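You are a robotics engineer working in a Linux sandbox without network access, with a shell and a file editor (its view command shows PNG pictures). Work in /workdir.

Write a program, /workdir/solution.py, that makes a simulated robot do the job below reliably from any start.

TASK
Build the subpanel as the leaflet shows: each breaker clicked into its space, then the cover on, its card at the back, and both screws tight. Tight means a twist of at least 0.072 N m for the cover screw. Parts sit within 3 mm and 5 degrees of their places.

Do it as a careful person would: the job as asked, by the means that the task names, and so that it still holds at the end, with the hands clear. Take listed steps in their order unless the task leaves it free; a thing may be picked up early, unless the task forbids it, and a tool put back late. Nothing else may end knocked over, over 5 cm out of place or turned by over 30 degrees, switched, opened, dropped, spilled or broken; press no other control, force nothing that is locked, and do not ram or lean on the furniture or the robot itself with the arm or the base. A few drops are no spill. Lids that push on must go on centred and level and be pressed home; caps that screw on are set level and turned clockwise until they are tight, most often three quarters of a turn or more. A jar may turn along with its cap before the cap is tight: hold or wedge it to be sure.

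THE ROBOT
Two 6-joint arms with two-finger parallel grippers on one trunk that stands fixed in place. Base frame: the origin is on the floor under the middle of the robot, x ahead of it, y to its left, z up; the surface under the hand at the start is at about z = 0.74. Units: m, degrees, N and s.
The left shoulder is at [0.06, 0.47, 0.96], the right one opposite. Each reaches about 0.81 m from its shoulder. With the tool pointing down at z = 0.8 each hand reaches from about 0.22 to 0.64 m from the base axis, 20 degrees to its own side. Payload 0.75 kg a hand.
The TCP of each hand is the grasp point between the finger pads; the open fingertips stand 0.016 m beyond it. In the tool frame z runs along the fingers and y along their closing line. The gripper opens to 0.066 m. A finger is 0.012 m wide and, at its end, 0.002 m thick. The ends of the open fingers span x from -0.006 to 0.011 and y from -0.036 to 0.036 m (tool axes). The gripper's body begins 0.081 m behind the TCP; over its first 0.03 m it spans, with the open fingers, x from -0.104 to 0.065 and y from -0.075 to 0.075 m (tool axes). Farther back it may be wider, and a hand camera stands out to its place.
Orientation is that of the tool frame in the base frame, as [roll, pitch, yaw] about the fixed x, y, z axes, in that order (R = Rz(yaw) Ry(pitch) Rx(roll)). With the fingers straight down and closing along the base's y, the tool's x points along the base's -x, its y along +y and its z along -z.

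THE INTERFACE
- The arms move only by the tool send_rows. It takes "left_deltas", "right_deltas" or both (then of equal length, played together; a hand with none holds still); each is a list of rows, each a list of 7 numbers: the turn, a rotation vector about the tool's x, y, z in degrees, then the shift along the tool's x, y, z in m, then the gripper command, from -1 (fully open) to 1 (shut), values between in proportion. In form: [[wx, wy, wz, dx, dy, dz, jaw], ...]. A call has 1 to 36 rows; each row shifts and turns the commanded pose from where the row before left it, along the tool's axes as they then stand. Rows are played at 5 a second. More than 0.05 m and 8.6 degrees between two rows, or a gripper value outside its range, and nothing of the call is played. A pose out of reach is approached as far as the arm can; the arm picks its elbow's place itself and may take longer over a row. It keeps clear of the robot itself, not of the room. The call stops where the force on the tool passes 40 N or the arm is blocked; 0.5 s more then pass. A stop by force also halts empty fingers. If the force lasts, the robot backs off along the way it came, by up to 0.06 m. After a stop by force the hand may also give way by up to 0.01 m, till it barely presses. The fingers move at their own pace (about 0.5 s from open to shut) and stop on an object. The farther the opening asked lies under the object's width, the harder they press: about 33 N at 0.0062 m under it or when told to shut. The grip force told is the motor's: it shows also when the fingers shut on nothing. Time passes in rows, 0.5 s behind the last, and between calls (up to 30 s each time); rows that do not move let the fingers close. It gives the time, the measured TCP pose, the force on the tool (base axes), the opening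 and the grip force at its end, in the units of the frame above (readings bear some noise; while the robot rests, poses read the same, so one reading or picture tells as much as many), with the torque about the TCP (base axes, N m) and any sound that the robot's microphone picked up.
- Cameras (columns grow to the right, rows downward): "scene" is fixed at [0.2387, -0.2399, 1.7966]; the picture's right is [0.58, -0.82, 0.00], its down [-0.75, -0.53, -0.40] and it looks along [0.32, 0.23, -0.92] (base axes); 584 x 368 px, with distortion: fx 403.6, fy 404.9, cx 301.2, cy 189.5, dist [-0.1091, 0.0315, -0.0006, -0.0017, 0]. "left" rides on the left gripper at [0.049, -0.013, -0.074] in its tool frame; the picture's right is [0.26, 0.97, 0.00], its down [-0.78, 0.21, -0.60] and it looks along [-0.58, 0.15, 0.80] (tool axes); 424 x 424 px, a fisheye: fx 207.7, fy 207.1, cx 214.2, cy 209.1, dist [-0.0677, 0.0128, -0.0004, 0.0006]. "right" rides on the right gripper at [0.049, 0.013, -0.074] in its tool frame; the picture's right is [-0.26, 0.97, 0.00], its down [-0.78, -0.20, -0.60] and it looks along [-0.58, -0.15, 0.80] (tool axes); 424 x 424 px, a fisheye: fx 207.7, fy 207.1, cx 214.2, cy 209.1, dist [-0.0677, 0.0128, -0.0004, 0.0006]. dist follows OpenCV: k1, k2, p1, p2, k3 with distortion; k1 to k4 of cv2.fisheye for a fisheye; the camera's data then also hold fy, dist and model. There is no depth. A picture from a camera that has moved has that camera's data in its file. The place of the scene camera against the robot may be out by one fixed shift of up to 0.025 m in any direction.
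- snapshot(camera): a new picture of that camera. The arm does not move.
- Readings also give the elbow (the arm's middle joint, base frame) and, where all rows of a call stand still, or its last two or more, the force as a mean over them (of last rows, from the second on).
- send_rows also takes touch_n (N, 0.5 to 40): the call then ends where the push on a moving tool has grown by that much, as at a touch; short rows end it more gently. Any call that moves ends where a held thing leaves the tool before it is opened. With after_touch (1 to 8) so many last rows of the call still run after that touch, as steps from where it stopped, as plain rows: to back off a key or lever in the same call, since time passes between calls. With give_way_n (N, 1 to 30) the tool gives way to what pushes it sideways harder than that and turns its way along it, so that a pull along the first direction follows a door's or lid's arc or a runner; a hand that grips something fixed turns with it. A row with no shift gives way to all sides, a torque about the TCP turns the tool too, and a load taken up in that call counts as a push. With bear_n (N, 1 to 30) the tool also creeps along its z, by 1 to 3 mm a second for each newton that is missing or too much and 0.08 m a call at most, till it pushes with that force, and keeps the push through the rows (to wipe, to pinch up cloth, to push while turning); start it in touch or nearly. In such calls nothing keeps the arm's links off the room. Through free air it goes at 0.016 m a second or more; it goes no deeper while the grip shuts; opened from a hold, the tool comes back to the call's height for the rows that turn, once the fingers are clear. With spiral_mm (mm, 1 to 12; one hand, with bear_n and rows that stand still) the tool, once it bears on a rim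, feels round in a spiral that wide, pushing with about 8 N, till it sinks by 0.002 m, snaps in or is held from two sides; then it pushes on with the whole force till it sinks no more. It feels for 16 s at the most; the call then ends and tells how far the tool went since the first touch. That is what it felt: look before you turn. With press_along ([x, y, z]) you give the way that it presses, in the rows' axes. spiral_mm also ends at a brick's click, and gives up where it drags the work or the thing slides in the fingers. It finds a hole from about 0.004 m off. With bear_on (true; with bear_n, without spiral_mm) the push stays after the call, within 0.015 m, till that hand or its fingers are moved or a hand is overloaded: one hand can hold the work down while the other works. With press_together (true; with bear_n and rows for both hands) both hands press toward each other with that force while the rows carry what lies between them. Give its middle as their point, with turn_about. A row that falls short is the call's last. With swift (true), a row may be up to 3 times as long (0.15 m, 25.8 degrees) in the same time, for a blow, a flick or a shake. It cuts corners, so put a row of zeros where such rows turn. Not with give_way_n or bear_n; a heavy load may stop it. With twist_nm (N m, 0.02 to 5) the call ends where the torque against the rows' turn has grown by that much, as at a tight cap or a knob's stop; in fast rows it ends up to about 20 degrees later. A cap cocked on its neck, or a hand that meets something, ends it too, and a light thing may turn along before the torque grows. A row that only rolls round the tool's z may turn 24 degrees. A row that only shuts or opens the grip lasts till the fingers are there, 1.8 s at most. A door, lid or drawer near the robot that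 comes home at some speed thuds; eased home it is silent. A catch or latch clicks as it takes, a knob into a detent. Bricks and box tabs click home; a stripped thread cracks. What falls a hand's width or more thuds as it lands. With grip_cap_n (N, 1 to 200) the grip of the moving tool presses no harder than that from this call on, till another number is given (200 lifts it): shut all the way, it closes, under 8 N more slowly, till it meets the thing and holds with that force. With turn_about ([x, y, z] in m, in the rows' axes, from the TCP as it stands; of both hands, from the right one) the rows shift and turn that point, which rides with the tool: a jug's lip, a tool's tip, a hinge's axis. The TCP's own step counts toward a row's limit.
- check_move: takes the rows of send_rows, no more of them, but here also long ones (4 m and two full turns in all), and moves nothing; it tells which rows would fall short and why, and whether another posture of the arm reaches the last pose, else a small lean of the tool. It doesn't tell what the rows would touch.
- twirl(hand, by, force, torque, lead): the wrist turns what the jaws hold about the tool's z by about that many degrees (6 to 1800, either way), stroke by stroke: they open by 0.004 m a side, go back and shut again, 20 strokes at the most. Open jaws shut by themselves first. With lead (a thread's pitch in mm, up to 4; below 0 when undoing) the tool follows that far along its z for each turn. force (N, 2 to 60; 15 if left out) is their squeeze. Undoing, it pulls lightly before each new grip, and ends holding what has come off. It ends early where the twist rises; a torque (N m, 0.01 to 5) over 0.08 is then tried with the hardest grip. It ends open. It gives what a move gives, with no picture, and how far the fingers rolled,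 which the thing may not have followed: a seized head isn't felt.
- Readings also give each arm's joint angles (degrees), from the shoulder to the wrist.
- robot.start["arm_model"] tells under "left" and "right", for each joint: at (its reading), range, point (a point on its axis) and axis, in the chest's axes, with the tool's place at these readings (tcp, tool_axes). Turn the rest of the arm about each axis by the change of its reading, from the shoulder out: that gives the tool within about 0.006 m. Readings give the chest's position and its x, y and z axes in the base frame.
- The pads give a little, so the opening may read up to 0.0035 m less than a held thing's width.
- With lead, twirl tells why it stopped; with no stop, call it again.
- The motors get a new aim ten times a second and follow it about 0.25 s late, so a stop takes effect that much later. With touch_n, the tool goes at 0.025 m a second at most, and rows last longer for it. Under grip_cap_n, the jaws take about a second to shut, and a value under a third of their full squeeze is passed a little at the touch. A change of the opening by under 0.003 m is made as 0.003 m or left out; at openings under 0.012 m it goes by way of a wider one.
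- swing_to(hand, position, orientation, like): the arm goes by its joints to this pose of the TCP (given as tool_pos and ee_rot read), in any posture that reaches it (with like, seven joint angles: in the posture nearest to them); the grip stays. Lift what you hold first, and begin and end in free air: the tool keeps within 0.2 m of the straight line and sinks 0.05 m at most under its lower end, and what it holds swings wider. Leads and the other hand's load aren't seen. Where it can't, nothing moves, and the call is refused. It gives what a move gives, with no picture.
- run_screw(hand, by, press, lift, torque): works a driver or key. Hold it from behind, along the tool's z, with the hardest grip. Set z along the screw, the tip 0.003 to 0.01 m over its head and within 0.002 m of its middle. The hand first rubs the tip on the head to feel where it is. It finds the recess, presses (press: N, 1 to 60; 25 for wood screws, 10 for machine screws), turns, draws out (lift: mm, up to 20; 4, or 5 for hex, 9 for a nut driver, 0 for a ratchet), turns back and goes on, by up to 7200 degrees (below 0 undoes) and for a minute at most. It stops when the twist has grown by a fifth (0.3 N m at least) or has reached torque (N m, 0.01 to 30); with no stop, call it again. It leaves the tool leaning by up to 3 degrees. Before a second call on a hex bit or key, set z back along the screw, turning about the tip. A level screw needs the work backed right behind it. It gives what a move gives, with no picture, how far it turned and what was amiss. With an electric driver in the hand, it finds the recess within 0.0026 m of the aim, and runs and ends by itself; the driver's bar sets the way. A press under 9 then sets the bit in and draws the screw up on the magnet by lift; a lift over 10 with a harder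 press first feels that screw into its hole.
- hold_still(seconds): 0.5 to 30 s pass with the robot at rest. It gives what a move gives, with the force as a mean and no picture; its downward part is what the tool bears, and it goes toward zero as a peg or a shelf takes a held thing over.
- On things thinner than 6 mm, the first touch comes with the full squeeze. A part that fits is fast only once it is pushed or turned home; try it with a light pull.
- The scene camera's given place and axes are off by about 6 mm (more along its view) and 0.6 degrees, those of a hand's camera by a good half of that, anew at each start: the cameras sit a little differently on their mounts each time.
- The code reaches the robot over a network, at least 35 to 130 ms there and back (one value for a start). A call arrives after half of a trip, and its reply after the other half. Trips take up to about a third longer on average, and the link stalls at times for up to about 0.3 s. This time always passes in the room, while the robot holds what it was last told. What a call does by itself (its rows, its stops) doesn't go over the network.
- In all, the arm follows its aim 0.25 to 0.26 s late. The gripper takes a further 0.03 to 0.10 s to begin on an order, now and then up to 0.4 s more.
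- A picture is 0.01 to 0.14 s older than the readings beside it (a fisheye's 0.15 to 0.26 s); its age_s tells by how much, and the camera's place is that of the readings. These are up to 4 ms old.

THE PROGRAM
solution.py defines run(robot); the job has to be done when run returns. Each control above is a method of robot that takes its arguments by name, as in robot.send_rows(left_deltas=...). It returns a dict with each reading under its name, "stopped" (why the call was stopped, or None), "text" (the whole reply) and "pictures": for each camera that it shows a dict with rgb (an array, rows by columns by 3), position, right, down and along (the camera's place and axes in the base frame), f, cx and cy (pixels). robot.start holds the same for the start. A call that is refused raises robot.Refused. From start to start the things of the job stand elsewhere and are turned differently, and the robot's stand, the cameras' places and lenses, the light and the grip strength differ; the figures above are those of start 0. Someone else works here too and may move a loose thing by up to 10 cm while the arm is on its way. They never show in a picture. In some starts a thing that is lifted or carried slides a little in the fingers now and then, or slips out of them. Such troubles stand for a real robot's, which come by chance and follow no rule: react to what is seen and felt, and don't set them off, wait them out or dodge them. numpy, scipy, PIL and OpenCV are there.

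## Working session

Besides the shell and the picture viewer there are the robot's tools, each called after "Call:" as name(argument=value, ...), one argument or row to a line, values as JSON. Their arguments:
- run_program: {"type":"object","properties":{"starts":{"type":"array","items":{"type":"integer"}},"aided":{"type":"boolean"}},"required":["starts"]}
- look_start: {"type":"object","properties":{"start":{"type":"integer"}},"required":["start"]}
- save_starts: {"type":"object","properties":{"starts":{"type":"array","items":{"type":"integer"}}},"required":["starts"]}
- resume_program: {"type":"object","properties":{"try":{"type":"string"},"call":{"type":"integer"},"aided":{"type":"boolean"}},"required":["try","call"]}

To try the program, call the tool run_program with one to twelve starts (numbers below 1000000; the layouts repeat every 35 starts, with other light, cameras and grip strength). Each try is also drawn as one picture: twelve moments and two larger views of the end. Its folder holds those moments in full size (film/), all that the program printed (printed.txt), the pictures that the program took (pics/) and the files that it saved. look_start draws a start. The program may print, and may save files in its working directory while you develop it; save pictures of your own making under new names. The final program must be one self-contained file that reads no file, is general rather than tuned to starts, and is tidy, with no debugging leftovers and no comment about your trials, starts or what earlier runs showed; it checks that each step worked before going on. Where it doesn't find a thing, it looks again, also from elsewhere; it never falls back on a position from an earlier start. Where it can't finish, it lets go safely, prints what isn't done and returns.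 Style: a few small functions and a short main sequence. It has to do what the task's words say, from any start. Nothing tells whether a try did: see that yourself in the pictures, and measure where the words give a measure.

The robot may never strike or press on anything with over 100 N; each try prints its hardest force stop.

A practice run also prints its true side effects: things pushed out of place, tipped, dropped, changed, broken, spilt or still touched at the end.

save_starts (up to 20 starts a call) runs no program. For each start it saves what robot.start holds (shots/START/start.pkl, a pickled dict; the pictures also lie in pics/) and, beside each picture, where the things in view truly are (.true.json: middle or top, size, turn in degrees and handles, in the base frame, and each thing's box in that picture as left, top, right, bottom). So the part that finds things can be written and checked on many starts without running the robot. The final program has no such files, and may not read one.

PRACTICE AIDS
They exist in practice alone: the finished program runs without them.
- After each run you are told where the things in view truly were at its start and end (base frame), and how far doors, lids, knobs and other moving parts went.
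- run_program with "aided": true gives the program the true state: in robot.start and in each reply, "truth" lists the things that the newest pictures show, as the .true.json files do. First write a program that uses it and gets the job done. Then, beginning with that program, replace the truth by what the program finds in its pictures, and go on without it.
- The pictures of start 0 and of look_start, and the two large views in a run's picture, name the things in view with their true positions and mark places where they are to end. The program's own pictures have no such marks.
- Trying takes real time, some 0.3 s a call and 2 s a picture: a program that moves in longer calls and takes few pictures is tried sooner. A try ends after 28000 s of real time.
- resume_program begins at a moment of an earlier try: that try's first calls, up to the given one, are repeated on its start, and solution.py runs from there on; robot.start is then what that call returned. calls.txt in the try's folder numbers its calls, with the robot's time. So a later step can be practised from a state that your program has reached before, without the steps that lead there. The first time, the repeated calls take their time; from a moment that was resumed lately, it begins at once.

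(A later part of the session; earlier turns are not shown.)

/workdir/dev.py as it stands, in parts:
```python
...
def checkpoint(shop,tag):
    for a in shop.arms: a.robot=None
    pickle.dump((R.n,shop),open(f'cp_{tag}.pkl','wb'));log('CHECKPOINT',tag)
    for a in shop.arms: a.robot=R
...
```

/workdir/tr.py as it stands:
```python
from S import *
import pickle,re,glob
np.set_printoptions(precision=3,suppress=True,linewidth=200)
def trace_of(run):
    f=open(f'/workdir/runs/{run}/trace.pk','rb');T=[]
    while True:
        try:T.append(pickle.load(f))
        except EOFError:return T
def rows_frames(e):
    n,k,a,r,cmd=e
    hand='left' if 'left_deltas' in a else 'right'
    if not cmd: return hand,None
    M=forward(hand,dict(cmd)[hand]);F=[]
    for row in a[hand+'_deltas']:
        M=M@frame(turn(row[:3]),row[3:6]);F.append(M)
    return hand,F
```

Call:
run_program(
  starts=[72,75,79,80,84,70,73,83,85,86,87,88],
  aided=true,
)

```text
start 72: the program ran to its end; ended at 4877 s after 2300 calls; force stops 2, the hardest at 45 N; side effects: none; picture: runs/048_start72/film.png
truly, at the start (base frame, m): panel cover middle [0.721, 0.273, 0.756], turned 86.0 degrees; double breaker middle [0.625, -0.319, 0.765], turned -59.0 degrees; single breaker middle [0.419, 0.079, 0.752], turned 177.0 degrees; single breaker middle [0.505, -0.304, 0.782], turned -60.0 degrees; single breaker middle [0.449, 0.179, 0.752], turned -95.0 degrees; single breaker middle [0.404, -0.274, 0.782], turned -64.0 degrees; single breaker middle [0.403, 0.308, 0.752], turned 115.0 degrees; single breaker middle [0.515, -0.455, 0.752], turned -91.0 degrees; panel screwdriver middle [0.404, -0.123, 0.755], turned -91.0 degrees; subpanel box middle [0.57, -0.1,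 0.777], turned -90.0 degrees
truly, at the end (base frame, m): panel cover middle [0.721, 0.273, 0.756], turned 86.0 degrees; double breaker middle [0.331, -0.022, 0.794], turned -95.0 degrees; single breaker middle [0.532, 0.309, 0.782], turned 103.0 degrees; single breaker middle [0.326, -0.085, 0.794], turned -95.0 degrees; single breaker middle [0.324, -0.111, 0.794], turned -94.0 degrees; single breaker middle [0.328, -0.06, 0.794], turned -95.0 degrees; single breaker middle [0.403, 0.308, 0.752], turned 115.0 degrees; single breaker middle [0.334, -0.167, 0.776], turned -174.0 degrees; panel screwdriver middle [0.271, -0.58, 0.755], turned 134.0 degrees; subpanel box middle [0.325, -0.098, 0.777], turned -94.0 degrees; cover screw holder middle [0.6, -0.43, 0.749], turned -90.0 degrees
EXC RuntimeError('call cap')
calls 2301 t 4877 cpu 507

start 75: the program ran to its end; ended at 2326 s after 1168 calls; force stops 0; side effects: none; picture: runs/048_start75/film.png
truly, at the start (base frame, m): panel cover middle [0.702, 0.285, 0.756], turned -89.0 degrees; double breaker middle [0.648, -0.27, 0.765], turned -49.0 degrees; single breaker middle [0.343, 0.03, 0.752], turned -104.0 degrees; single breaker middle [0.549, -0.226, 0.752], turned -85.0 degrees; single breaker middle [0.533, 0.19, 0.752], turned -68.0 degrees; single breaker middle [0.327, -0.241, 0.752], turned -122.0 degrees; single breaker middle [0.341, 0.327, 0.752], turned -124.0 degrees; single breaker middle [0.394, -0.374, 0.752], turned -22.0 degrees; panel screwdriver middle [0.438, -0.061, 0.755], turned -83.0 degrees; subpanel box middle [0.57, -0.05, 0.777], turned -90.0 degrees; cover screw holder middle [0.6, -0.38, 0.749], turned -90.0 degrees
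truly, at the end (base frame, m): panel cover middle [0.702, 0.285, 0.756], turned -89.0 degrees; double breaker middle [0.327, -0.008, 0.794], turned -93.0 degrees; single breaker middle [0.317, 0.186, 0.782], turned 1.0 degrees; single breaker middle [0.324, -0.072, 0.794], turned -93.0 degrees; single breaker middle [0.681, 0.023, 0.778], turned 94.0 degrees; single breaker middle [0.325, -0.046, 0.794], turned -93.0 degrees; single breaker middle [0.341, 0.327, 0.752], turned -124.0 degrees; single breaker middle [0.394, -0.374, 0.752], turned -22.0 degrees; panel screwdriver middle [0.28, -0.574, 0.755], turned 136.0 degrees; cover screw holder middle [0.6, -0.38, 0.749], turned -90.0 degrees
not done: the yellow breaker at space 5, the red breaker at space 6, the blue breaker at space 7, the red breaker at space 8, the cover, the screws
calls 1168 t 2326 cpu 173

start 79: the program ran to its end; ended at 4312 s after 2300 calls; force stops 3, the hardest at 40 N; side effects: none; picture: runs/048_start79/film.png
truly, at the start (base frame, m): panel cover middle [0.72, 0.277, 0.756], turned 103.0 degrees; double breaker middle [0.613, -0.316, 0.765], turned 175.0 degrees; single breaker middle [0.465, 0.123, 0.752], turned 179.0 degrees; single breaker middle [0.307, -0.146, 0.752], turned 20.0 degrees; single breaker middle [0.552, 0.222, 0.782], turned -81.0 degrees; single breaker middle [0.317, -0.344, 0.752], turned 9.0 degrees; single breaker middle [0.357, 0.271, 0.752], turned 122.0 degrees; single breaker middle [0.364, -0.507, 0.752], turned -15.0 degrees; cover screw middle [0.503, -0.297, 0.743], turned -96.0 degrees; cover screw middle [0.618, -0.546, 0.743], turned -69.0 degrees; panel screwdriver middle [0.403, -0.065, 0.755], turned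 -94.0 degrees; subpanel box middle [0.57, -0.1, 0.777], turned -90.0 degrees
truly, at the end (base frame, m): panel cover middle [0.32, -0.172, 0.821], turned -92.0 degrees; double breaker middle [0.323, -0.096, 0.794], turned -93.0 degrees; single breaker middle [0.321, -0.134, 0.794], turned -93.0 degrees; single breaker middle [0.32, -0.159, 0.794], turned -93.0 degrees; single breaker middle [0.319, -0.184, 0.794], turned -93.0 degrees; single breaker middle [0.318, -0.21, 0.794], turned -92.0 degrees; single breaker middle [0.317, -0.235, 0.794], turned -92.0 degrees; single breaker middle [0.316, -0.261, 0.794], turned -92.0 degrees; cover screw middle [0.324, -0.37, 0.743], turned -142.0 degrees; cover screw middle [0.315, -0.284, 0.819], turned -178.0 degrees; subpanel box middle [0.32, -0.172, 0.777], turned -92.0 degrees; panel screwdriver middle [0.262, -0.573, 0.755], turned 119.0 degrees; cover screw holder middle [0.6, -0.43, 0.749], turned -90.0 degrees
EXC RuntimeError('call cap')
calls 2301 t 4312 cpu 227

start 80: the program ran to its end; ended at 3929 s after 2125 calls; force stops 2, the hardest at 40 N; side effects: none; picture: runs/048_start80/film.png
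truly, at the start (base frame, m): panel cover middle [0.653, 0.235, 0.756], turned -93.0 degrees; double breaker middle [0.657, -0.304, 0.765], turned -128.0 degrees; single breaker middle [0.495, 0.086, 0.752], turned 102.0 degrees; single breaker middle [0.535, -0.326, 0.752], turned 114.0 degrees; single breaker middle [0.385, 0.149, 0.752], turned 20.0 degrees; single breaker middle [0.389, -0.309, 0.752], turned 24.0 degrees; single breaker middle [0.462, 0.334, 0.752], turned 73.0 degrees; single breaker middle [0.397, -0.52, 0.752], turned -75.0 degrees; cover screw middle [0.476, -0.471, 0.743], turned -149.0 degrees; cover screw middle [0.568, -0.511, 0.743], turned -7.0 degrees; panel screwdriver middle [0.398, -0.133, 0.755], turned -106.0 degrees; subpanel box middle [0.57, -0.1, 0.777], turned -90.0 degrees
truly, at the end (base frame, m): panel cover middle [0.316, -0.17, 0.821], turned -94.0 degrees; double breaker middle [0.321, -0.094, 0.794], turned -94.0 degrees; single breaker middle [0.31, -0.259, 0.794], turned -94.0 degrees; single breaker middle [0.317, -0.158, 0.794], turned -94.0 degrees; single breaker middle [0.315, -0.183, 0.794], turned -94.0 degrees; single breaker middle [0.314, -0.208, 0.794], turned -94.0 degrees; single breaker middle [0.312, -0.234, 0.794], turned -94.0 degrees; single breaker middle [0.319, -0.132, 0.794], turned -94.0 degrees; cover screw middle [0.308, -0.292, 0.809], turned 9.0 degrees; panel screwdriver middle [0.285, -0.573, 0.755], turned 136.0 degrees; cover screw holder middle [0.6, -0.43, 0.749], turned -90.0 degrees; subpanel box middle [0.316, -0.17, 0.777], turned -94.0 degrees
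not done: the screws
calls 2125 t 3929 cpu 249

start 84: the program ran to its end; ended at 3638 s after 1735 calls; force stops 0; side effects: none; picture: runs/048_start84/film.png
truly, at the start (base frame, m): panel cover middle [0.728, 0.271, 0.756], turned 120.0 degrees; double breaker middle [0.613, -0.309, 0.765], turned -10.0 degrees; single breaker middle [0.524, 0.134, 0.752], turned 161.0 degrees; single breaker middle [0.424, -0.26, 0.752], turned -22.0 degrees; single breaker middle [0.388, 0.065, 0.782], turned -51.0 degrees; single breaker middle [0.463, -0.37, 0.752], turned -173.0 degrees; single breaker middle [0.499, 0.286, 0.752], turned -89.0 degrees; single breaker middle [0.381, -0.515, 0.752], turned 98.0 degrees; panel screwdriver middle [0.433, -0.091, 0.755], turned -58.0 degrees; subpanel box middle [0.62, -0.1, 0.777], turned -90.0 degrees; cover screw holder middle [0.65, -0.43, 0.749], turned -90.0 degrees
truly, at the end (base frame, m): panel cover middle [0.325, -0.166, 0.821], turned -93.0 degrees; double breaker middle [0.328, -0.091, 0.795], turned -93.0 degrees; single breaker middle [0.319, -0.256, 0.794], turned -93.0 degrees; single breaker middle [0.324, -0.155, 0.794], turned -93.0 degrees; single breaker middle [0.323, -0.18, 0.794], turned -94.0 degrees; single breaker middle [0.322, -0.205, 0.794], turned -93.0 degrees; single breaker middle [0.32, -0.231, 0.794], turned -93.0 degrees; single breaker middle [0.326, -0.129, 0.794], turned -93.0 degrees; cover screw middle [0.317, -0.289, 0.809], turned -123.0 degrees; panel screwdriver middle [0.455, -0.5, 0.752], turned 42.0 degrees; cover screw holder middle [0.65, -0.43, 0.749], turned -90.0 degrees; subpanel box middle [0.324, -0.167, 0.777], turned -93.0 degrees
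calls 1735 t 3638 cpu 160

start 70: the program ran to its end; ended at 3576 s after 1789 calls; force stops 0; side effects: none; picture: runs/048_start70/film.png
truly, at the start (base frame, m): panel cover middle [0.714, 0.253, 0.756], turned -107.0 degrees; double breaker middle [0.686, -0.311, 0.765], turned -64.0 degrees; single breaker middle [0.526, 0.136, 0.752], turned 10.0 degrees; single breaker middle [0.524, -0.308, 0.752], turned -4.0 degrees; single breaker middle [0.415, 0.16, 0.752], turned -102.0 degrees; single breaker middle [0.529, -0.392, 0.782], turned -98.0 degrees; single breaker middle [0.532, 0.278, 0.752], turned -2.0 degrees; single breaker middle [0.549, -0.47, 0.752], turned 169.0 degrees; panel screwdriver middle [0.465, -0.1, 0.755], turned -112.0 degrees; subpanel box middle [0.62, -0.1, 0.777], turned -90.0 degrees
truly, at the end (base frame, m): panel cover middle [0.316, -0.173, 0.821], turned -93.0 degrees; double breaker middle [0.32, -0.097, 0.794], turned -93.0 degrees; single breaker middle [0.311, -0.262, 0.794], turned -93.0 degrees; single breaker middle [0.317, -0.161, 0.794], turned -93.0 degrees; single breaker middle [0.315, -0.186, 0.794], turned -94.0 degrees; single breaker middle [0.318, -0.135, 0.794], turned -94.0 degrees; single breaker middle [0.312, -0.237, 0.794], turned -93.0 degrees; single breaker middle [0.314, -0.211, 0.794], turned -94.0 degrees; cover screw middle [0.309, -0.295, 0.809], turned 27.0 degrees; panel screwdriver middle [0.293, -0.588, 0.755], turned -90.0 degrees; subpanel box middle [0.316, -0.173, 0.777], turned -93.0 degrees; cover screw holder middle [0.65, -0.43, 0.749], turned -90.0 degrees
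calls 1789 t 3576 cpu 136

start 73: the program ran to its end; ended at 2447 s after 1239 calls; force stops 1, the hardest at 40 N; side effects: none; picture: runs/048_start73/film.png
truly, at the start (base frame, m): panel cover middle [0.741, 0.255, 0.756], turned -93.0 degrees; double breaker middle [0.613, -0.279, 0.765], turned -103.0 degrees; single breaker middle [0.351, 0.072, 0.752], turned 170.0 degrees; single breaker middle [0.318, -0.172, 0.752], turned 159.0 degrees; single breaker middle [0.577, 0.188, 0.752], turned 107.0 degrees; single breaker middle [0.449, -0.383, 0.752], turned -173.0 degrees; single breaker middle [0.4, 0.312, 0.752], turned 80.0 degrees; single breaker middle [0.437, -0.539, 0.752], turned -62.0 degrees; panel screwdriver middle [0.417, -0.093, 0.755], turned -91.0 degrees; subpanel box middle [0.57, -0.1, 0.777], turned -90.0 degrees
truly, at the end (base frame, m): panel cover middle [0.318, -0.179, 0.821], turned -93.0 degrees; double breaker middle [0.321, -0.103, 0.794], turned -92.0 degrees; single breaker middle [0.314, -0.268, 0.794], turned -93.0 degrees; single breaker middle [0.318, -0.166, 0.794], turned -93.0 degrees; single breaker middle [0.317, -0.191, 0.794], turned -93.0 degrees; single breaker middle [0.319, -0.141, 0.794], turned -93.0 degrees; single breaker middle [0.315, -0.242, 0.794], turned -92.0 degrees; single breaker middle [0.316, -0.217, 0.794], turned -93.0 degrees; cover screw middle [0.312, -0.301, 0.809], turned 119.0 degrees; panel screwdriver middle [0.276, -0.57, 0.755], turned 134.0 degrees; subpanel box middle [0.317, -0.179, 0.777], turned -92.0 degrees; cover screw holder middle [0.659, -0.457, 0.749], turned -102.0 degrees
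calls 1239 t 2447 cpu 80

start 83: the program ran to its end; ended at 2964 s after 1396 calls; force stops 0; side effects: none; picture: runs/048_start83/film.png
truly, at the start (base frame, m): panel cover middle [0.683, 0.28, 0.756], turned -159.0 degrees; double breaker middle [0.61, -0.247, 0.765], turned -83.0 degrees; single breaker middle [0.41, 0.102, 0.782], turned -75.0 degrees; single breaker middle [0.345, -0.206, 0.752], turned -84.0 degrees; single breaker middle [0.329, 0.193, 0.752], turned -109.0 degrees; single breaker middle [0.417, -0.342, 0.752], turned -80.0 degrees; single breaker middle [0.454, 0.244, 0.752], turned 60.0 degrees; single breaker middle [0.495, -0.521, 0.752], turned 103.0 degrees; cover screw middle [0.495, -0.347, 0.743], turned -70.0 degrees; panel screwdriver middle [0.441, -0.097, 0.755], turned -81.0 degrees; subpanel box middle [0.57, -0.05, 0.777], turned -90.0 degrees
truly, at the end (base frame, m): panel cover middle [0.322, -0.172, 0.821], turned -93.0 degrees; double breaker middle [0.326, -0.096, 0.794], turned -93.0 degrees; single breaker middle [0.324, -0.134, 0.794], turned -94.0 degrees; single breaker middle [0.323, -0.159, 0.794], turned -93.0 degrees; single breaker middle [0.322, -0.185, 0.794], turned -94.0 degrees; single breaker middle [0.32, -0.21, 0.794], turned -94.0 degrees; single breaker middle [0.319, -0.236, 0.794], turned -93.0 degrees; single breaker middle [0.318, -0.261, 0.794], turned -93.0 degrees; cover screw middle [0.316, -0.294, 0.809], turned -7.0 degrees; panel screwdriver middle [0.276, -0.57, 0.755], turned 135.0 degrees; cover screw holder middle [0.6, -0.38, 0.749], turned -90.0 degrees; subpanel box middle [0.322, -0.172, 0.777], turned -93.0 degrees
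calls 1396 t 2964 cpu 105

start 85: the program ran to its end; ended at 4528 s after 2300 calls; force stops 0; side effects: none; picture: runs/048_start85/film.png
truly, at the start (base frame, m): panel cover middle [0.69, 0.241, 0.756], turned -93.0 degrees; double breaker middle [0.644, -0.302, 0.765], turned 178.0 degrees; single breaker middle [0.314, -0.004, 0.752], turned -120.0 degrees; single breaker middle [0.391, -0.237, 0.782], turned -83.0 degrees; single breaker middle [0.518, 0.129, 0.752], turned -44.0 degrees; single breaker middle [0.416, -0.336, 0.782], turned -102.0 degrees; single breaker middle [0.387, 0.159, 0.752], turned 44.0 degrees; single breaker middle [0.459, -0.487, 0.752], turned -64.0 degrees; cover screw middle [0.53, -0.389, 0.743], turned 54.0 degrees; panel screwdriver middle [0.408, -0.1, 0.755], turned -91.0 degrees; subpanel box middle [0.57, -0.1, 0.777], turned -90.0 degrees
truly, at the end (base frame, m): panel cover middle [0.32, -0.168, 0.821], turned -93.0 degrees; double breaker middle [0.323, -0.093, 0.794], turned -93.0 degrees; single breaker middle [0.321, -0.131, 0.794], turned -93.0 degrees; single breaker middle [0.32, -0.157, 0.794], turned -93.0 degrees; single breaker middle [0.319, -0.182, 0.794], turned -93.0 degrees; single breaker middle [0.317, -0.207, 0.794], turned -93.0 degrees; single breaker middle [0.316, -0.233, 0.794], turned -93.0 degrees; single breaker middle [0.315, -0.258, 0.794], turned -93.0 degrees; cover screw middle [0.313, -0.291, 0.81], turned -8.0 degrees; subpanel box middle [0.319, -0.169, 0.777], turned -93.0 degrees; panel screwdriver middle [0.283, -0.572, 0.755], turned 135.0 degrees; cover screw holder middle [0.6, -0.43, 0.749], turned -90.0 degrees
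EXC RuntimeError('call cap')
calls 2301 t 4528 cpu 288

start 86: the program ran to its end; ended at 4094 s after 2300 calls; force stops 0; side effects: none; picture: runs/048_start86/film.png
truly, at the start (base frame, m): panel cover middle [0.684, 0.424, 0.756], turned -114.0 degrees; double breaker middle [0.665, -0.193, 0.765], turned -1.0 degrees; single breaker middle [0.439, 0.285, 0.782], turned -88.0 degrees; single breaker middle [0.385, -0.124, 0.782], turned -73.0 degrees; single breaker middle [0.324, 0.193, 0.752], turned -52.0 degrees; single breaker middle [0.518, -0.194, 0.752], turned -101.0 degrees; single breaker middle [0.435, 0.427, 0.752], turned 30.0 degrees; single breaker middle [0.437, -0.346, 0.752], turned 107.0 degrees; panel screwdriver middle [0.436, 0.049, 0.755], turned -89.0 degrees; subpanel box middle [0.57, 0.05, 0.777], turned -90.0 degrees; cover screw holder middle [0.6, -0.28, 0.749], turned -90.0 degrees
truly, at the end (base frame, m): panel cover middle [0.317, -0.08, 0.821], turned -85.0 degrees; double breaker middle [0.31, -0.004, 0.794], turned -86.0 degrees; single breaker middle [0.313, -0.042, 0.794], turned -85.0 degrees; single breaker middle [0.315, -0.067, 0.794], turned -85.0 degrees; single breaker middle [0.317, -0.092, 0.794], turned -85.0 degrees; single breaker middle [0.324, -0.168, 0.794], turned -85.0 degrees; single breaker middle [0.322, -0.143, 0.794], turned -85.0 degrees; single breaker middle [0.32, -0.118, 0.794], turned -85.0 degrees; subpanel box middle [0.316, -0.08, 0.777], turned -85.0 degrees; cover screw holder middle [0.6, -0.28, 0.749], turned -90.0 degrees; panel screwdriver middle [0.28, -0.502, 0.752], turned 86.0 degrees
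EXC RuntimeError('call cap')
calls 2301 t 4094 cpu 236

start 87: the program ran to its end; ended at 4598 s after 2300 calls; force stops 0; side effects: none; picture: runs/048_start87/film.png
truly, at the start (base frame, m): panel cover middle [0.715, 0.246, 0.756], turned -11.0 degrees; double breaker middle [0.651, -0.267, 0.765], turned -111.0 degrees; single breaker middle [0.296, 0.061, 0.752], turned -169.0 degrees; single breaker middle [0.346, -0.12, 0.752], turned -60.0 degrees; single breaker middle [0.513, 0.195, 0.752], turned -178.0 degrees; single breaker middle [0.412, -0.333, 0.752], turned 154.0 degrees; single breaker middle [0.475, 0.301, 0.752], turned -103.0 degrees; single breaker middle [0.329, -0.465, 0.752], turned 167.0 degrees; panel screwdriver middle [0.435, -0.123, 0.755], turned -92.0 degrees; subpanel box middle [0.57, -0.05, 0.777], turned -90.0 degrees
truly, at the end (base frame, m): panel cover middle [0.322, -0.173, 0.821], turned -93.0 degrees; double breaker middle [0.325, -0.097, 0.794], turned -93.0 degrees; single breaker middle [0.316, -0.262, 0.794], turned -93.0 degrees; single breaker middle [0.322, -0.161, 0.794], turned -93.0 degrees; single breaker middle [0.321, -0.186, 0.794], turned -94.0 degrees; single breaker middle [0.319, -0.211, 0.794], turned -93.0 degrees; single breaker middle [0.318, -0.237, 0.794], turned -93.0 degrees; single breaker middle [0.323, -0.135, 0.794], turned -93.0 degrees; cover screw middle [0.315, -0.295, 0.809], turned 31.0 degrees; subpanel box middle [0.321, -0.173, 0.777], turned -93.0 degrees; cover screw holder middle [0.6, -0.38, 0.749], turned -90.0 degrees
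EXC RuntimeError('call cap')
calls 2301 t 4598 cpu 262

start 88: the program ran to its end; ended at 2965 s after 1486 calls; force stops 0; side effects: none; picture: runs/048_start88/film.png
truly, at the start (base frame, m): panel cover middle [0.627, 0.263, 0.756], turned -85.0 degrees; double breaker middle [0.671, -0.256, 0.765], turned -29.0 degrees; single breaker middle [0.343, 0.077, 0.752], turned -37.0 degrees; single breaker middle [0.533, -0.252, 0.752], turned -17.0 degrees; single breaker middle [0.403, 0.198, 0.782], turned -113.0 degrees; single breaker middle [0.43, -0.266, 0.752], turned 84.0 degrees; single breaker middle [0.381, 0.306, 0.752], turned -23.0 degrees; single breaker middle [0.465, -0.429, 0.752], turned -18.0 degrees; panel screwdriver middle [0.455, -0.038, 0.755], turned -90.0 degrees; subpanel box middle [0.57, -0.05, 0.777], turned -90.0 degrees; cover screw holder middle [0.6, -0.38, 0.749], turned -90.0 degrees
truly, at the end (base frame, m): panel cover middle [0.316, -0.17, 0.821], turned -93.0 degrees; double breaker middle [0.321, -0.095, 0.794], turned -93.0 degrees; single breaker middle [0.313, -0.26, 0.794], turned -93.0 degrees; single breaker middle [0.318, -0.159, 0.794], turned -93.0 degrees; single breaker middle [0.317, -0.184, 0.794], turned -94.0 degrees; single breaker middle [0.319, -0.133, 0.794], turned -93.0 degrees; single breaker middle [0.314, -0.235, 0.794], turned -93.0 degrees; single breaker middle [0.315, -0.209, 0.794], turned -93.0 degrees; cover screw middle [0.311, -0.293, 0.809], turned 9.0 degrees; panel screwdriver middle [0.283, -0.57, 0.755], turned 90.0 degrees; cover screw holder middle [0.6, -0.38, 0.749], turned -90.0 degrees; subpanel box middle [0.317, -0.171, 0.777], turned -93.0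 degrees
not done: the screws
calls 1486 t 2965 cpu 185
```

```bash
cd /workdir && for s in 70 73 83 84 85 86 87 88; do echo "== $s"; grep "SETBACK\|CHECKPOINT [7di]\|FORCED\|stopped" runs/048_start$s/log.txt | grep -v "held thing left\|twist\|twirl" | sed 's/ [0-9]*s\]/]/; s/SETBACK //; s/CHECKPOINT/CP/' | cut -c1-90 | head -14 | tr '\n' ';'; echo; done
```

```text
== 70
[228] the right arm was stopped on its way;[391] the yellow is not where it was;[585] the left arm was stopped on its way;[725] the right arm was stopped on its way;[1079] CP 7;[1212]    !! send_rows stopped in row 20 (right hand): the torque grew by the amount asked;[1240]    !! send_rows stopped in row 20 (right hand): the torque grew by the amount asked;[1245] CP in-1;[1423]    !! send_rows stopped in row 24 (right hand): the torque grew by the amount asked;[1437]    !! send_rows stopped in row 7 (right hand): the torque grew by the amount asked;;[1442] CP in1;
== 73
[352] the yellow is not where it was;[747] CP 7;[751]    !! send_rows stopped in row 16 (left hand): the force on the tool passed its limi;[950]    !! send_rows stopped in row 15 (right hand): the torque grew by the amount asked;;[964]    !! send_rows stopped in row 15 (right hand): the torque grew by the amount asked;;[969] CP in-1;[1121]    !! send_rows stopped in row 3 (right hand): the torque grew by the amount asked;;[1128] CP in1;
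== 83
[187] the green is not where it was;[420] the yellow is not where it was;[770] CP 7;[802] the screw is not in the fingers;[1105]    !! send_rows stopped in row 26 (right hand): the torque grew by the amount asked;[1110] CP in-1;[1272]    !! send_rows stopped in row 16 (right hand): the torque grew by the amount asked;[1291] CP in1;
== 84
[697] CP 7;[773] FORCED DROP screw [ 0.3185 -0.2785  0.8589] 0.0;[773] forced drop;[959] the screw is not in the fingers;[1176]    !! send_rows stopped in row 29 (right hand): the torque grew by the amount asked;[1216]    !! send_rows stopped in row 29 (right hand): the torque grew by the amount asked;[1221] CP in-1;[1428]    !! send_rows stopped in row 6 (right hand): the torque grew by the amount asked;;[1454]    !! send_rows stopped in row 4 (right hand): the arm was blocked (hand on somethi;[1457] CP in1;[1512] FORCED DROP driver [ 0.3298 -0.0285  1.0206] 0.0;[1512] forced drop;
== 85
[248] the right arm was stopped on its way;[520] the left arm was stopped on its way;[865] CP 7;[1016] the screw is not in its hole;[1344] the screw is not in its hole;[1514] no screw can be taken;[1677] no screw can be taken;[1836] no screw can be taken;[1997] no screw can be taken;
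== 86
[112] the right arm was stopped on its way;[235] the right arm was stopped on its way;[525] the right arm was stopped on its way;[739] the yellow is not in the fingers;[891] the red is not where it was;[1061] the right arm was stopped on its way;[1205] the right arm was stopped on its way;[1515] the cover does not go down on the box;[1773] the cover does not go down on the box;[2025] the cover does not go down on the box;[2146] the left arm was stopped on its way;
== 87
[541] something is in the left hand's way;[803] CP 7;[834] the right arm was stopped on its way;[1112] the screw is not in its hole;[1514]    !! send_rows stopped in row 3 (right hand): the torque grew by the amount asked;;[1520] CP in-1;[1564] no screw can be taken;[1720] no screw can be taken;[1869] no screw can be taken;[2020] no screw can be taken;[2175] no screw can be taken;
== 88
[581] CP 7;[764]    !! send_rows stopped in row 17 (right hand): the torque grew by the amount asked;;[794]    !! send_rows stopped in row 29 (right hand): the torque grew by the amount asked;;[799] CP in-1;[856] no screw can be taken;[948] no screw can be taken;[1037] no screw can be taken;[1126] no screw can be taken;[1215] no screw can be taken;[1304] no screw can be taken;[1395] no screw can be taken;[1484] no screw can be taken;
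```

```bash
cd /workdir; ls runs | tail -15; wc -l src/*.py; cat src/b_arm.py
```

```text
046_start55
046_start64
047_start54
048_start70
048_start72
048_start73
048_start75
048_start79
048_start80
048_start83
048_start84
048_start85
048_start86
048_start87
048_start88
   194 src/a_geom.py
   177 src/b_arm.py
   113 src/c_calib.py
   158 src/d_shapes.py
    84 src/e_fit.py
   264 src/f_find.py
    92 src/f_hunt.py
   204 src/g_plan.py
   302 src/h_act.py
   204 src/i_arrange.py
    76 src/j_breakers.py
   135 src/k_cover.py
   131 src/l_screws.py
   247 src/m_driver.py
    18 src/n_main.py
     7 src/z_dev.py
  2406 total


# ---------------------------------------------------------------- arm control

OPEN = 0.066
POSE_WEIGHT = np.array([1000, 1000, 700, 0.5, 0.5, 0.6])
LIFT, ROLL = np.eye(6)[[1, 5]]
JOINT_SETS = np.array(list(itertools.product((0.0, 1.0), repeat=6)))[1:]
COMPLIANCE = np.array([0.3, 0.16, 0.14, 1.0, 1.0, 1.0])
JOINT_JUMP = np.array([0.06, 0.12, 0.14, 0.17, 0.25, 0.2])


def read_pose(reply, hand):
    angles = Rotation.from_euler("xyz", reply[hand + "_ee_rot"], degrees=True)
    return frame(angles.as_matrix(), reply[hand + "_tool_pos"])


def read_joints(reply, hand):
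    return inverse(hand, read_pose(reply, hand))


def lag(hand, q, side, load):
    """How far a joint's command has to lead it, against gravity and friction, when it turns to that side."""
    elbow, wrist, tool = links(hand, q)
    out = rot(Z, q[0])[:, 0]
    masses = np.array([0.3 * SHOULDER[hand] + 0.7 * elbow, 0.45 * elbow + 0.55 * wrist,
                       wrist + 0.075 * tool[:3, 2]]) @ out
    shoulder = np.array([7.5, 7.5, 7.5 + 2 * load]) @ (masses - SHOULDER[hand] @ out)
    forearm = 7.5 * np.sum(masses[1:] - elbow @ out)
    sag = np.array([0, -0.18 * shoulder, -0.12 * forearm, 0, 0, 0])
    return sag + side * np.array([0.2, 0.54 + 0.085 * abs(shoulder), 0.48, 0.26, 0.28, 0.24])


def between(A, B, step=0.01, degrees=3):
    """Frames on the straight way from A to B."""
    way = gap(A, B)
    count = int(max(norm(way[:3]) / step, norm(way[3:]) / degrees)) + 1
    return [nudged(A, way * k / count) for k in range(1, count + 1)]


class Arm:
    """One arm: `tool` is its true tool frame, `q` its joints as read and `command` what its motors were told."""

    def __init__(self, robot, hand):
        self.robot, self.hand, self.jaw, self.load, self.snaps, self.holding = robot, hand, -1.0, 0.0, 0, None
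        self.mount = inv(read_pose(robot.start, hand)) @ camera_frame(robot.start["pictures"][hand])
        self.error, self.bias, self.side = np.zeros(12), np.zeros(6), np.ones(6)
        self.read(robot.start)
        self.command, self.unsure, self.parked, self.blocked = self.q, True, False, []
        self.carried, self.swivelled = (), False

    def read(self, reply):
        self.reply = reply
        self.snaps += "snap" in reply["text"]
        self.q = read_joints(reply, self.hand)
        self.opening = reply[self.hand + "_width"]
        self.force = np.array(reply[self.hand + "_contact_force"])
        self.twist = -read_pose(reply, self.hand)[:3, 2] @ reply[self.hand + "_torque"]

    @property
    def tool(self):
        return forward(self.hand, self.q + self.error[:6])

    def joints_for(self, M):
        return inverse(self.hand, M) - self.error[:6]

    def sync(self):
        """Sets the command outright, after a call that has changed it by an unknown amount."""
        self.command, self.unsure = self.q + lag(self.hand, self.q, self.side, self.load) + self.bias, False
        M = forward(self.hand, self.command)
        angles = Rotation.from_matrix(M[:3, :3]).as_euler("xyz", degrees=True)
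        mirror = [-1, 1, 1, 1, -1, 1, -1] if self.hand == "left" else 1
        with contextlib.suppress(self.robot.Refused):
            self.read(self.robot.swing_to(hand=self.hand, position=M[:3, 3].tolist(), orientation=angles.tolist(),
                                          like=(np.insert(self.command, 2, 0) * mirror).tolist()))

    def send(self, commands, **options):
        """Plays joint commands as rows; False if the call was stopped."""
        rows, last = [], forward(self.hand, self.command)
        for q in commands:
            for M in between(last, forward(self.hand, q), 0.048, 8.4):
                step, last = inv(last) @ M, M
                rows.append((np.r_[rotvec(step), step[:3, 3], self.jaw].tolist(), M))
        for first in range(0, len(rows), 36):
            steps, frames = zip(*rows[first:first + 36])
            try:
                self.read(self.robot.send_rows(**{self.hand + "_deltas": list(steps)}, **options))
            except self.robot.Refused as refusal:
                log("REFUSED", refusal)
                return False
            self.command = inverse(self.hand, frames[-1])
            if self.reply["stopped"] or "out of reach" in self.reply["text"]:
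                self.command = self.q + lag(self.hand, self.q, self.side, self.load) + self.bias
                self.unsure = True
                return False
        return True

    def follow(self, path, extra=0.0, free=True, **options):
        """Takes the joints along a path. In free air it also learns what is left of their lag."""
        commands, at, run = [self.command], self.q.copy(), np.zeros(6)
        for q in path:
            moving = abs(q - at) > 0.04
            side = np.where(moving, np.sign(q - at), self.side)
            run = run * (side == self.side) + moving * abs(q - at)
            at, self.side = np.where(moving, q, at), side
            commands.append(np.where(moving, q + lag(self.hand, q, side, self.load) + self.bias + extra, commands[-1]))
        done = self.send(commands[1:] + commands[-1:] * 2, **options)
        if done and free:
            self.bias += np.where(run > 0.5, 0.45, 0) * np.clip(at - self.q, -1, 1)
        return done

    def line(self, M, step=0.01, **options):
        """Goes straight to a tool frame. A long roll comes first, since its shorter way may lead past the wrist's end."""
        spin = self.joints_for(M)[5] - self.q[5]
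        if abs(spin) > 120:
            self.follow([self.q + ROLL * angle for angle in np.linspace(0, spin, 9)[1:]])
        return self.follow([self.joints_for(F) for F in between(self.tool, M, step, 300 * step)], **options)

    def jacobian(self, point=np.eye(4)):
        """The shift (m) and turn of a point on the tool for a degree of each joint."""
        moved = [forward(self.hand, self.q + self.error[:6] + step) for step in np.eye(6) * 0.01]
        return np.array([gap(self.tool @ point, M @ point) for M in moved]).T * 100

    def dip(self, way, slack=0.0, point=np.eye(4)):
        """Raises or lowers a point on the tool with the shoulder alone; gives by how much that joint fell short."""
        goal = self.q + LIFT * way / self.jacobian(point)[2, 1]
        self.follow(np.linspace(self.q, goal, 3)[1:], slack, free=False)
        return slack + LIFT * (goal - self.q)

    def above(self, M, height, point=np.eye(4)):
        """The tool frame at some height from which the shoulder alone leads down to M."""
        way = self.jacobian(point)[:3, 1]
        return shift(*height * way / way[2]) @ M

    def press(self, path, force):
        """Aims at tool frames one after the other while it leans on with a force."""
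        torque, commands, last = np.degrees(force @ self.jacobian()[:3]), [], self.q
        for M in path:
            q = self.joints_for(M)
            side = np.where(abs(q - last) > 0.1, np.sign(q - last), np.clip(torque, -1, 1))
            commands.append(q + lag(self.hand, q, side, self.load) + self.bias + COMPLIANCE * torque)
            last = q
        return self.send(commands + commands[-1:] * 2)

    def settle(self, M, within=0.8, tries=8, point=np.eye(4), weight=np.diag(POSE_WEIGHT), sets=JOINT_SETS):
        """Brings the tool to within so many mm of a frame, turning as few of the sticky joints as will do."""
        extra = np.zeros(6)
        for _ in range(tries):
            miss = weight @ gap(self.tool @ point, M @ point)
            if norm(miss[:2]) < within and abs(miss[2]) < 1.5 * within and norm(miss[3:]) < max(0.8, within / 2):
                break
            J = weight @ self.jacobian(point)
            steps = np.linalg.pinv(J * sets[:, None, :]) @ miss
            cost = ((steps @ J.T - miss) ** 2).sum(1) + sets @ (JOINT_JUMP * norm(J, axis=0)) ** 2
            goal = self.q + steps[cost.argmin()]
            self.follow([goal], extra, free=False)
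            extra += 0.6 * (goal - self.q) * sets[cost.argmin()]
        return norm(gap(self.tool, M)[:3]) * 1000

    def grip(self, opening, **options):
        self.jaw = 1 - 2 * opening / OPEN
        self.send([self.command] * 2, **options)
        return self.opening

    def picture(self):
        return self.robot.snapshot(camera=self.hand)["pictures"][self.hand]

    def view(self, picture):
        view = View(picture, self.hand, inverse(self.hand, camera_frame(picture) @ inv(self.mount)), self.opening)
        posed(view, self.mount, self.error)
        return view

    def rest(self):
        self.send([self.command] * 3)

    def look(self):
        return self.view(self.picture())
```

```bash
cd /workdir; cat t_c.py; grep -n -i -E "REFUSED|out of reach|stopped on its way" runs/048_start70/log.txt runs/048_start86/log.txt runs/048_start85/log.txt runs/048_start87/log.txt | cut -c1-300 | head -40
```

```text
import sys
from tr import *
T=trace_of(sys.argv[1])
for e in T:
    n,k,a,r,cmd=e
    if int(sys.argv[2])<=n<=int(sys.argv[3]) and k!='snapshot':
        h=a.get('hand') or ('left' if 'left_deltas' in a else 'right');rows=a.get(h+'_deltas',[])
        print(n,k[:5],h[0],len(rows),np.round(r[h+'_tool_pos'],3),read_joints(r,h).round(0),np.round(r[h+'_contact_force']),r[h+'_width'],(r['stopped'] or '')[11:75])
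runs/048_start70/log.txt:71:[228 425s] SETBACK the right arm was stopped on its way
runs/048_start70/log.txt:170:[585 1104s] SETBACK the left arm was stopped on its way
runs/048_start70/log.txt:189:[725 1400s] SETBACK the right arm was stopped on its way
runs/048_start86/log.txt:11:[112 243s] SETBACK the right arm was stopped on its way
runs/048_start86/log.txt:26:[235 488s] SETBACK the right arm was stopped on its way
runs/048_start86/log.txt:132:[525 1003s] SETBACK the right arm was stopped on its way
runs/048_start86/log.txt:262:[1061 2050s] SETBACK the right arm was stopped on its way
runs/048_start86/log.txt:295:[1205 2331s] SETBACK the right arm was stopped on its way
runs/048_start86/log.txt:669:[2146 3793s] SETBACK the left arm was stopped on its way
runs/048_start85/log.txt:62:[248 506s] SETBACK the right arm was stopped on its way
runs/048_start85/log.txt:156:[520 1012s] SETBACK the left arm was stopped on its way
runs/048_start87/log.txt:202:[540 1041s]    !! send_rows  left hand out of reach, approached as far as the arm can: row 13 (row 13: joint 2 at its end (1 is at the shoulder); short by 0.005 m and 0.0 degrees)
runs/048_start87/log.txt:260:[834 1679s] SETBACK the right arm was stopped on its way
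```

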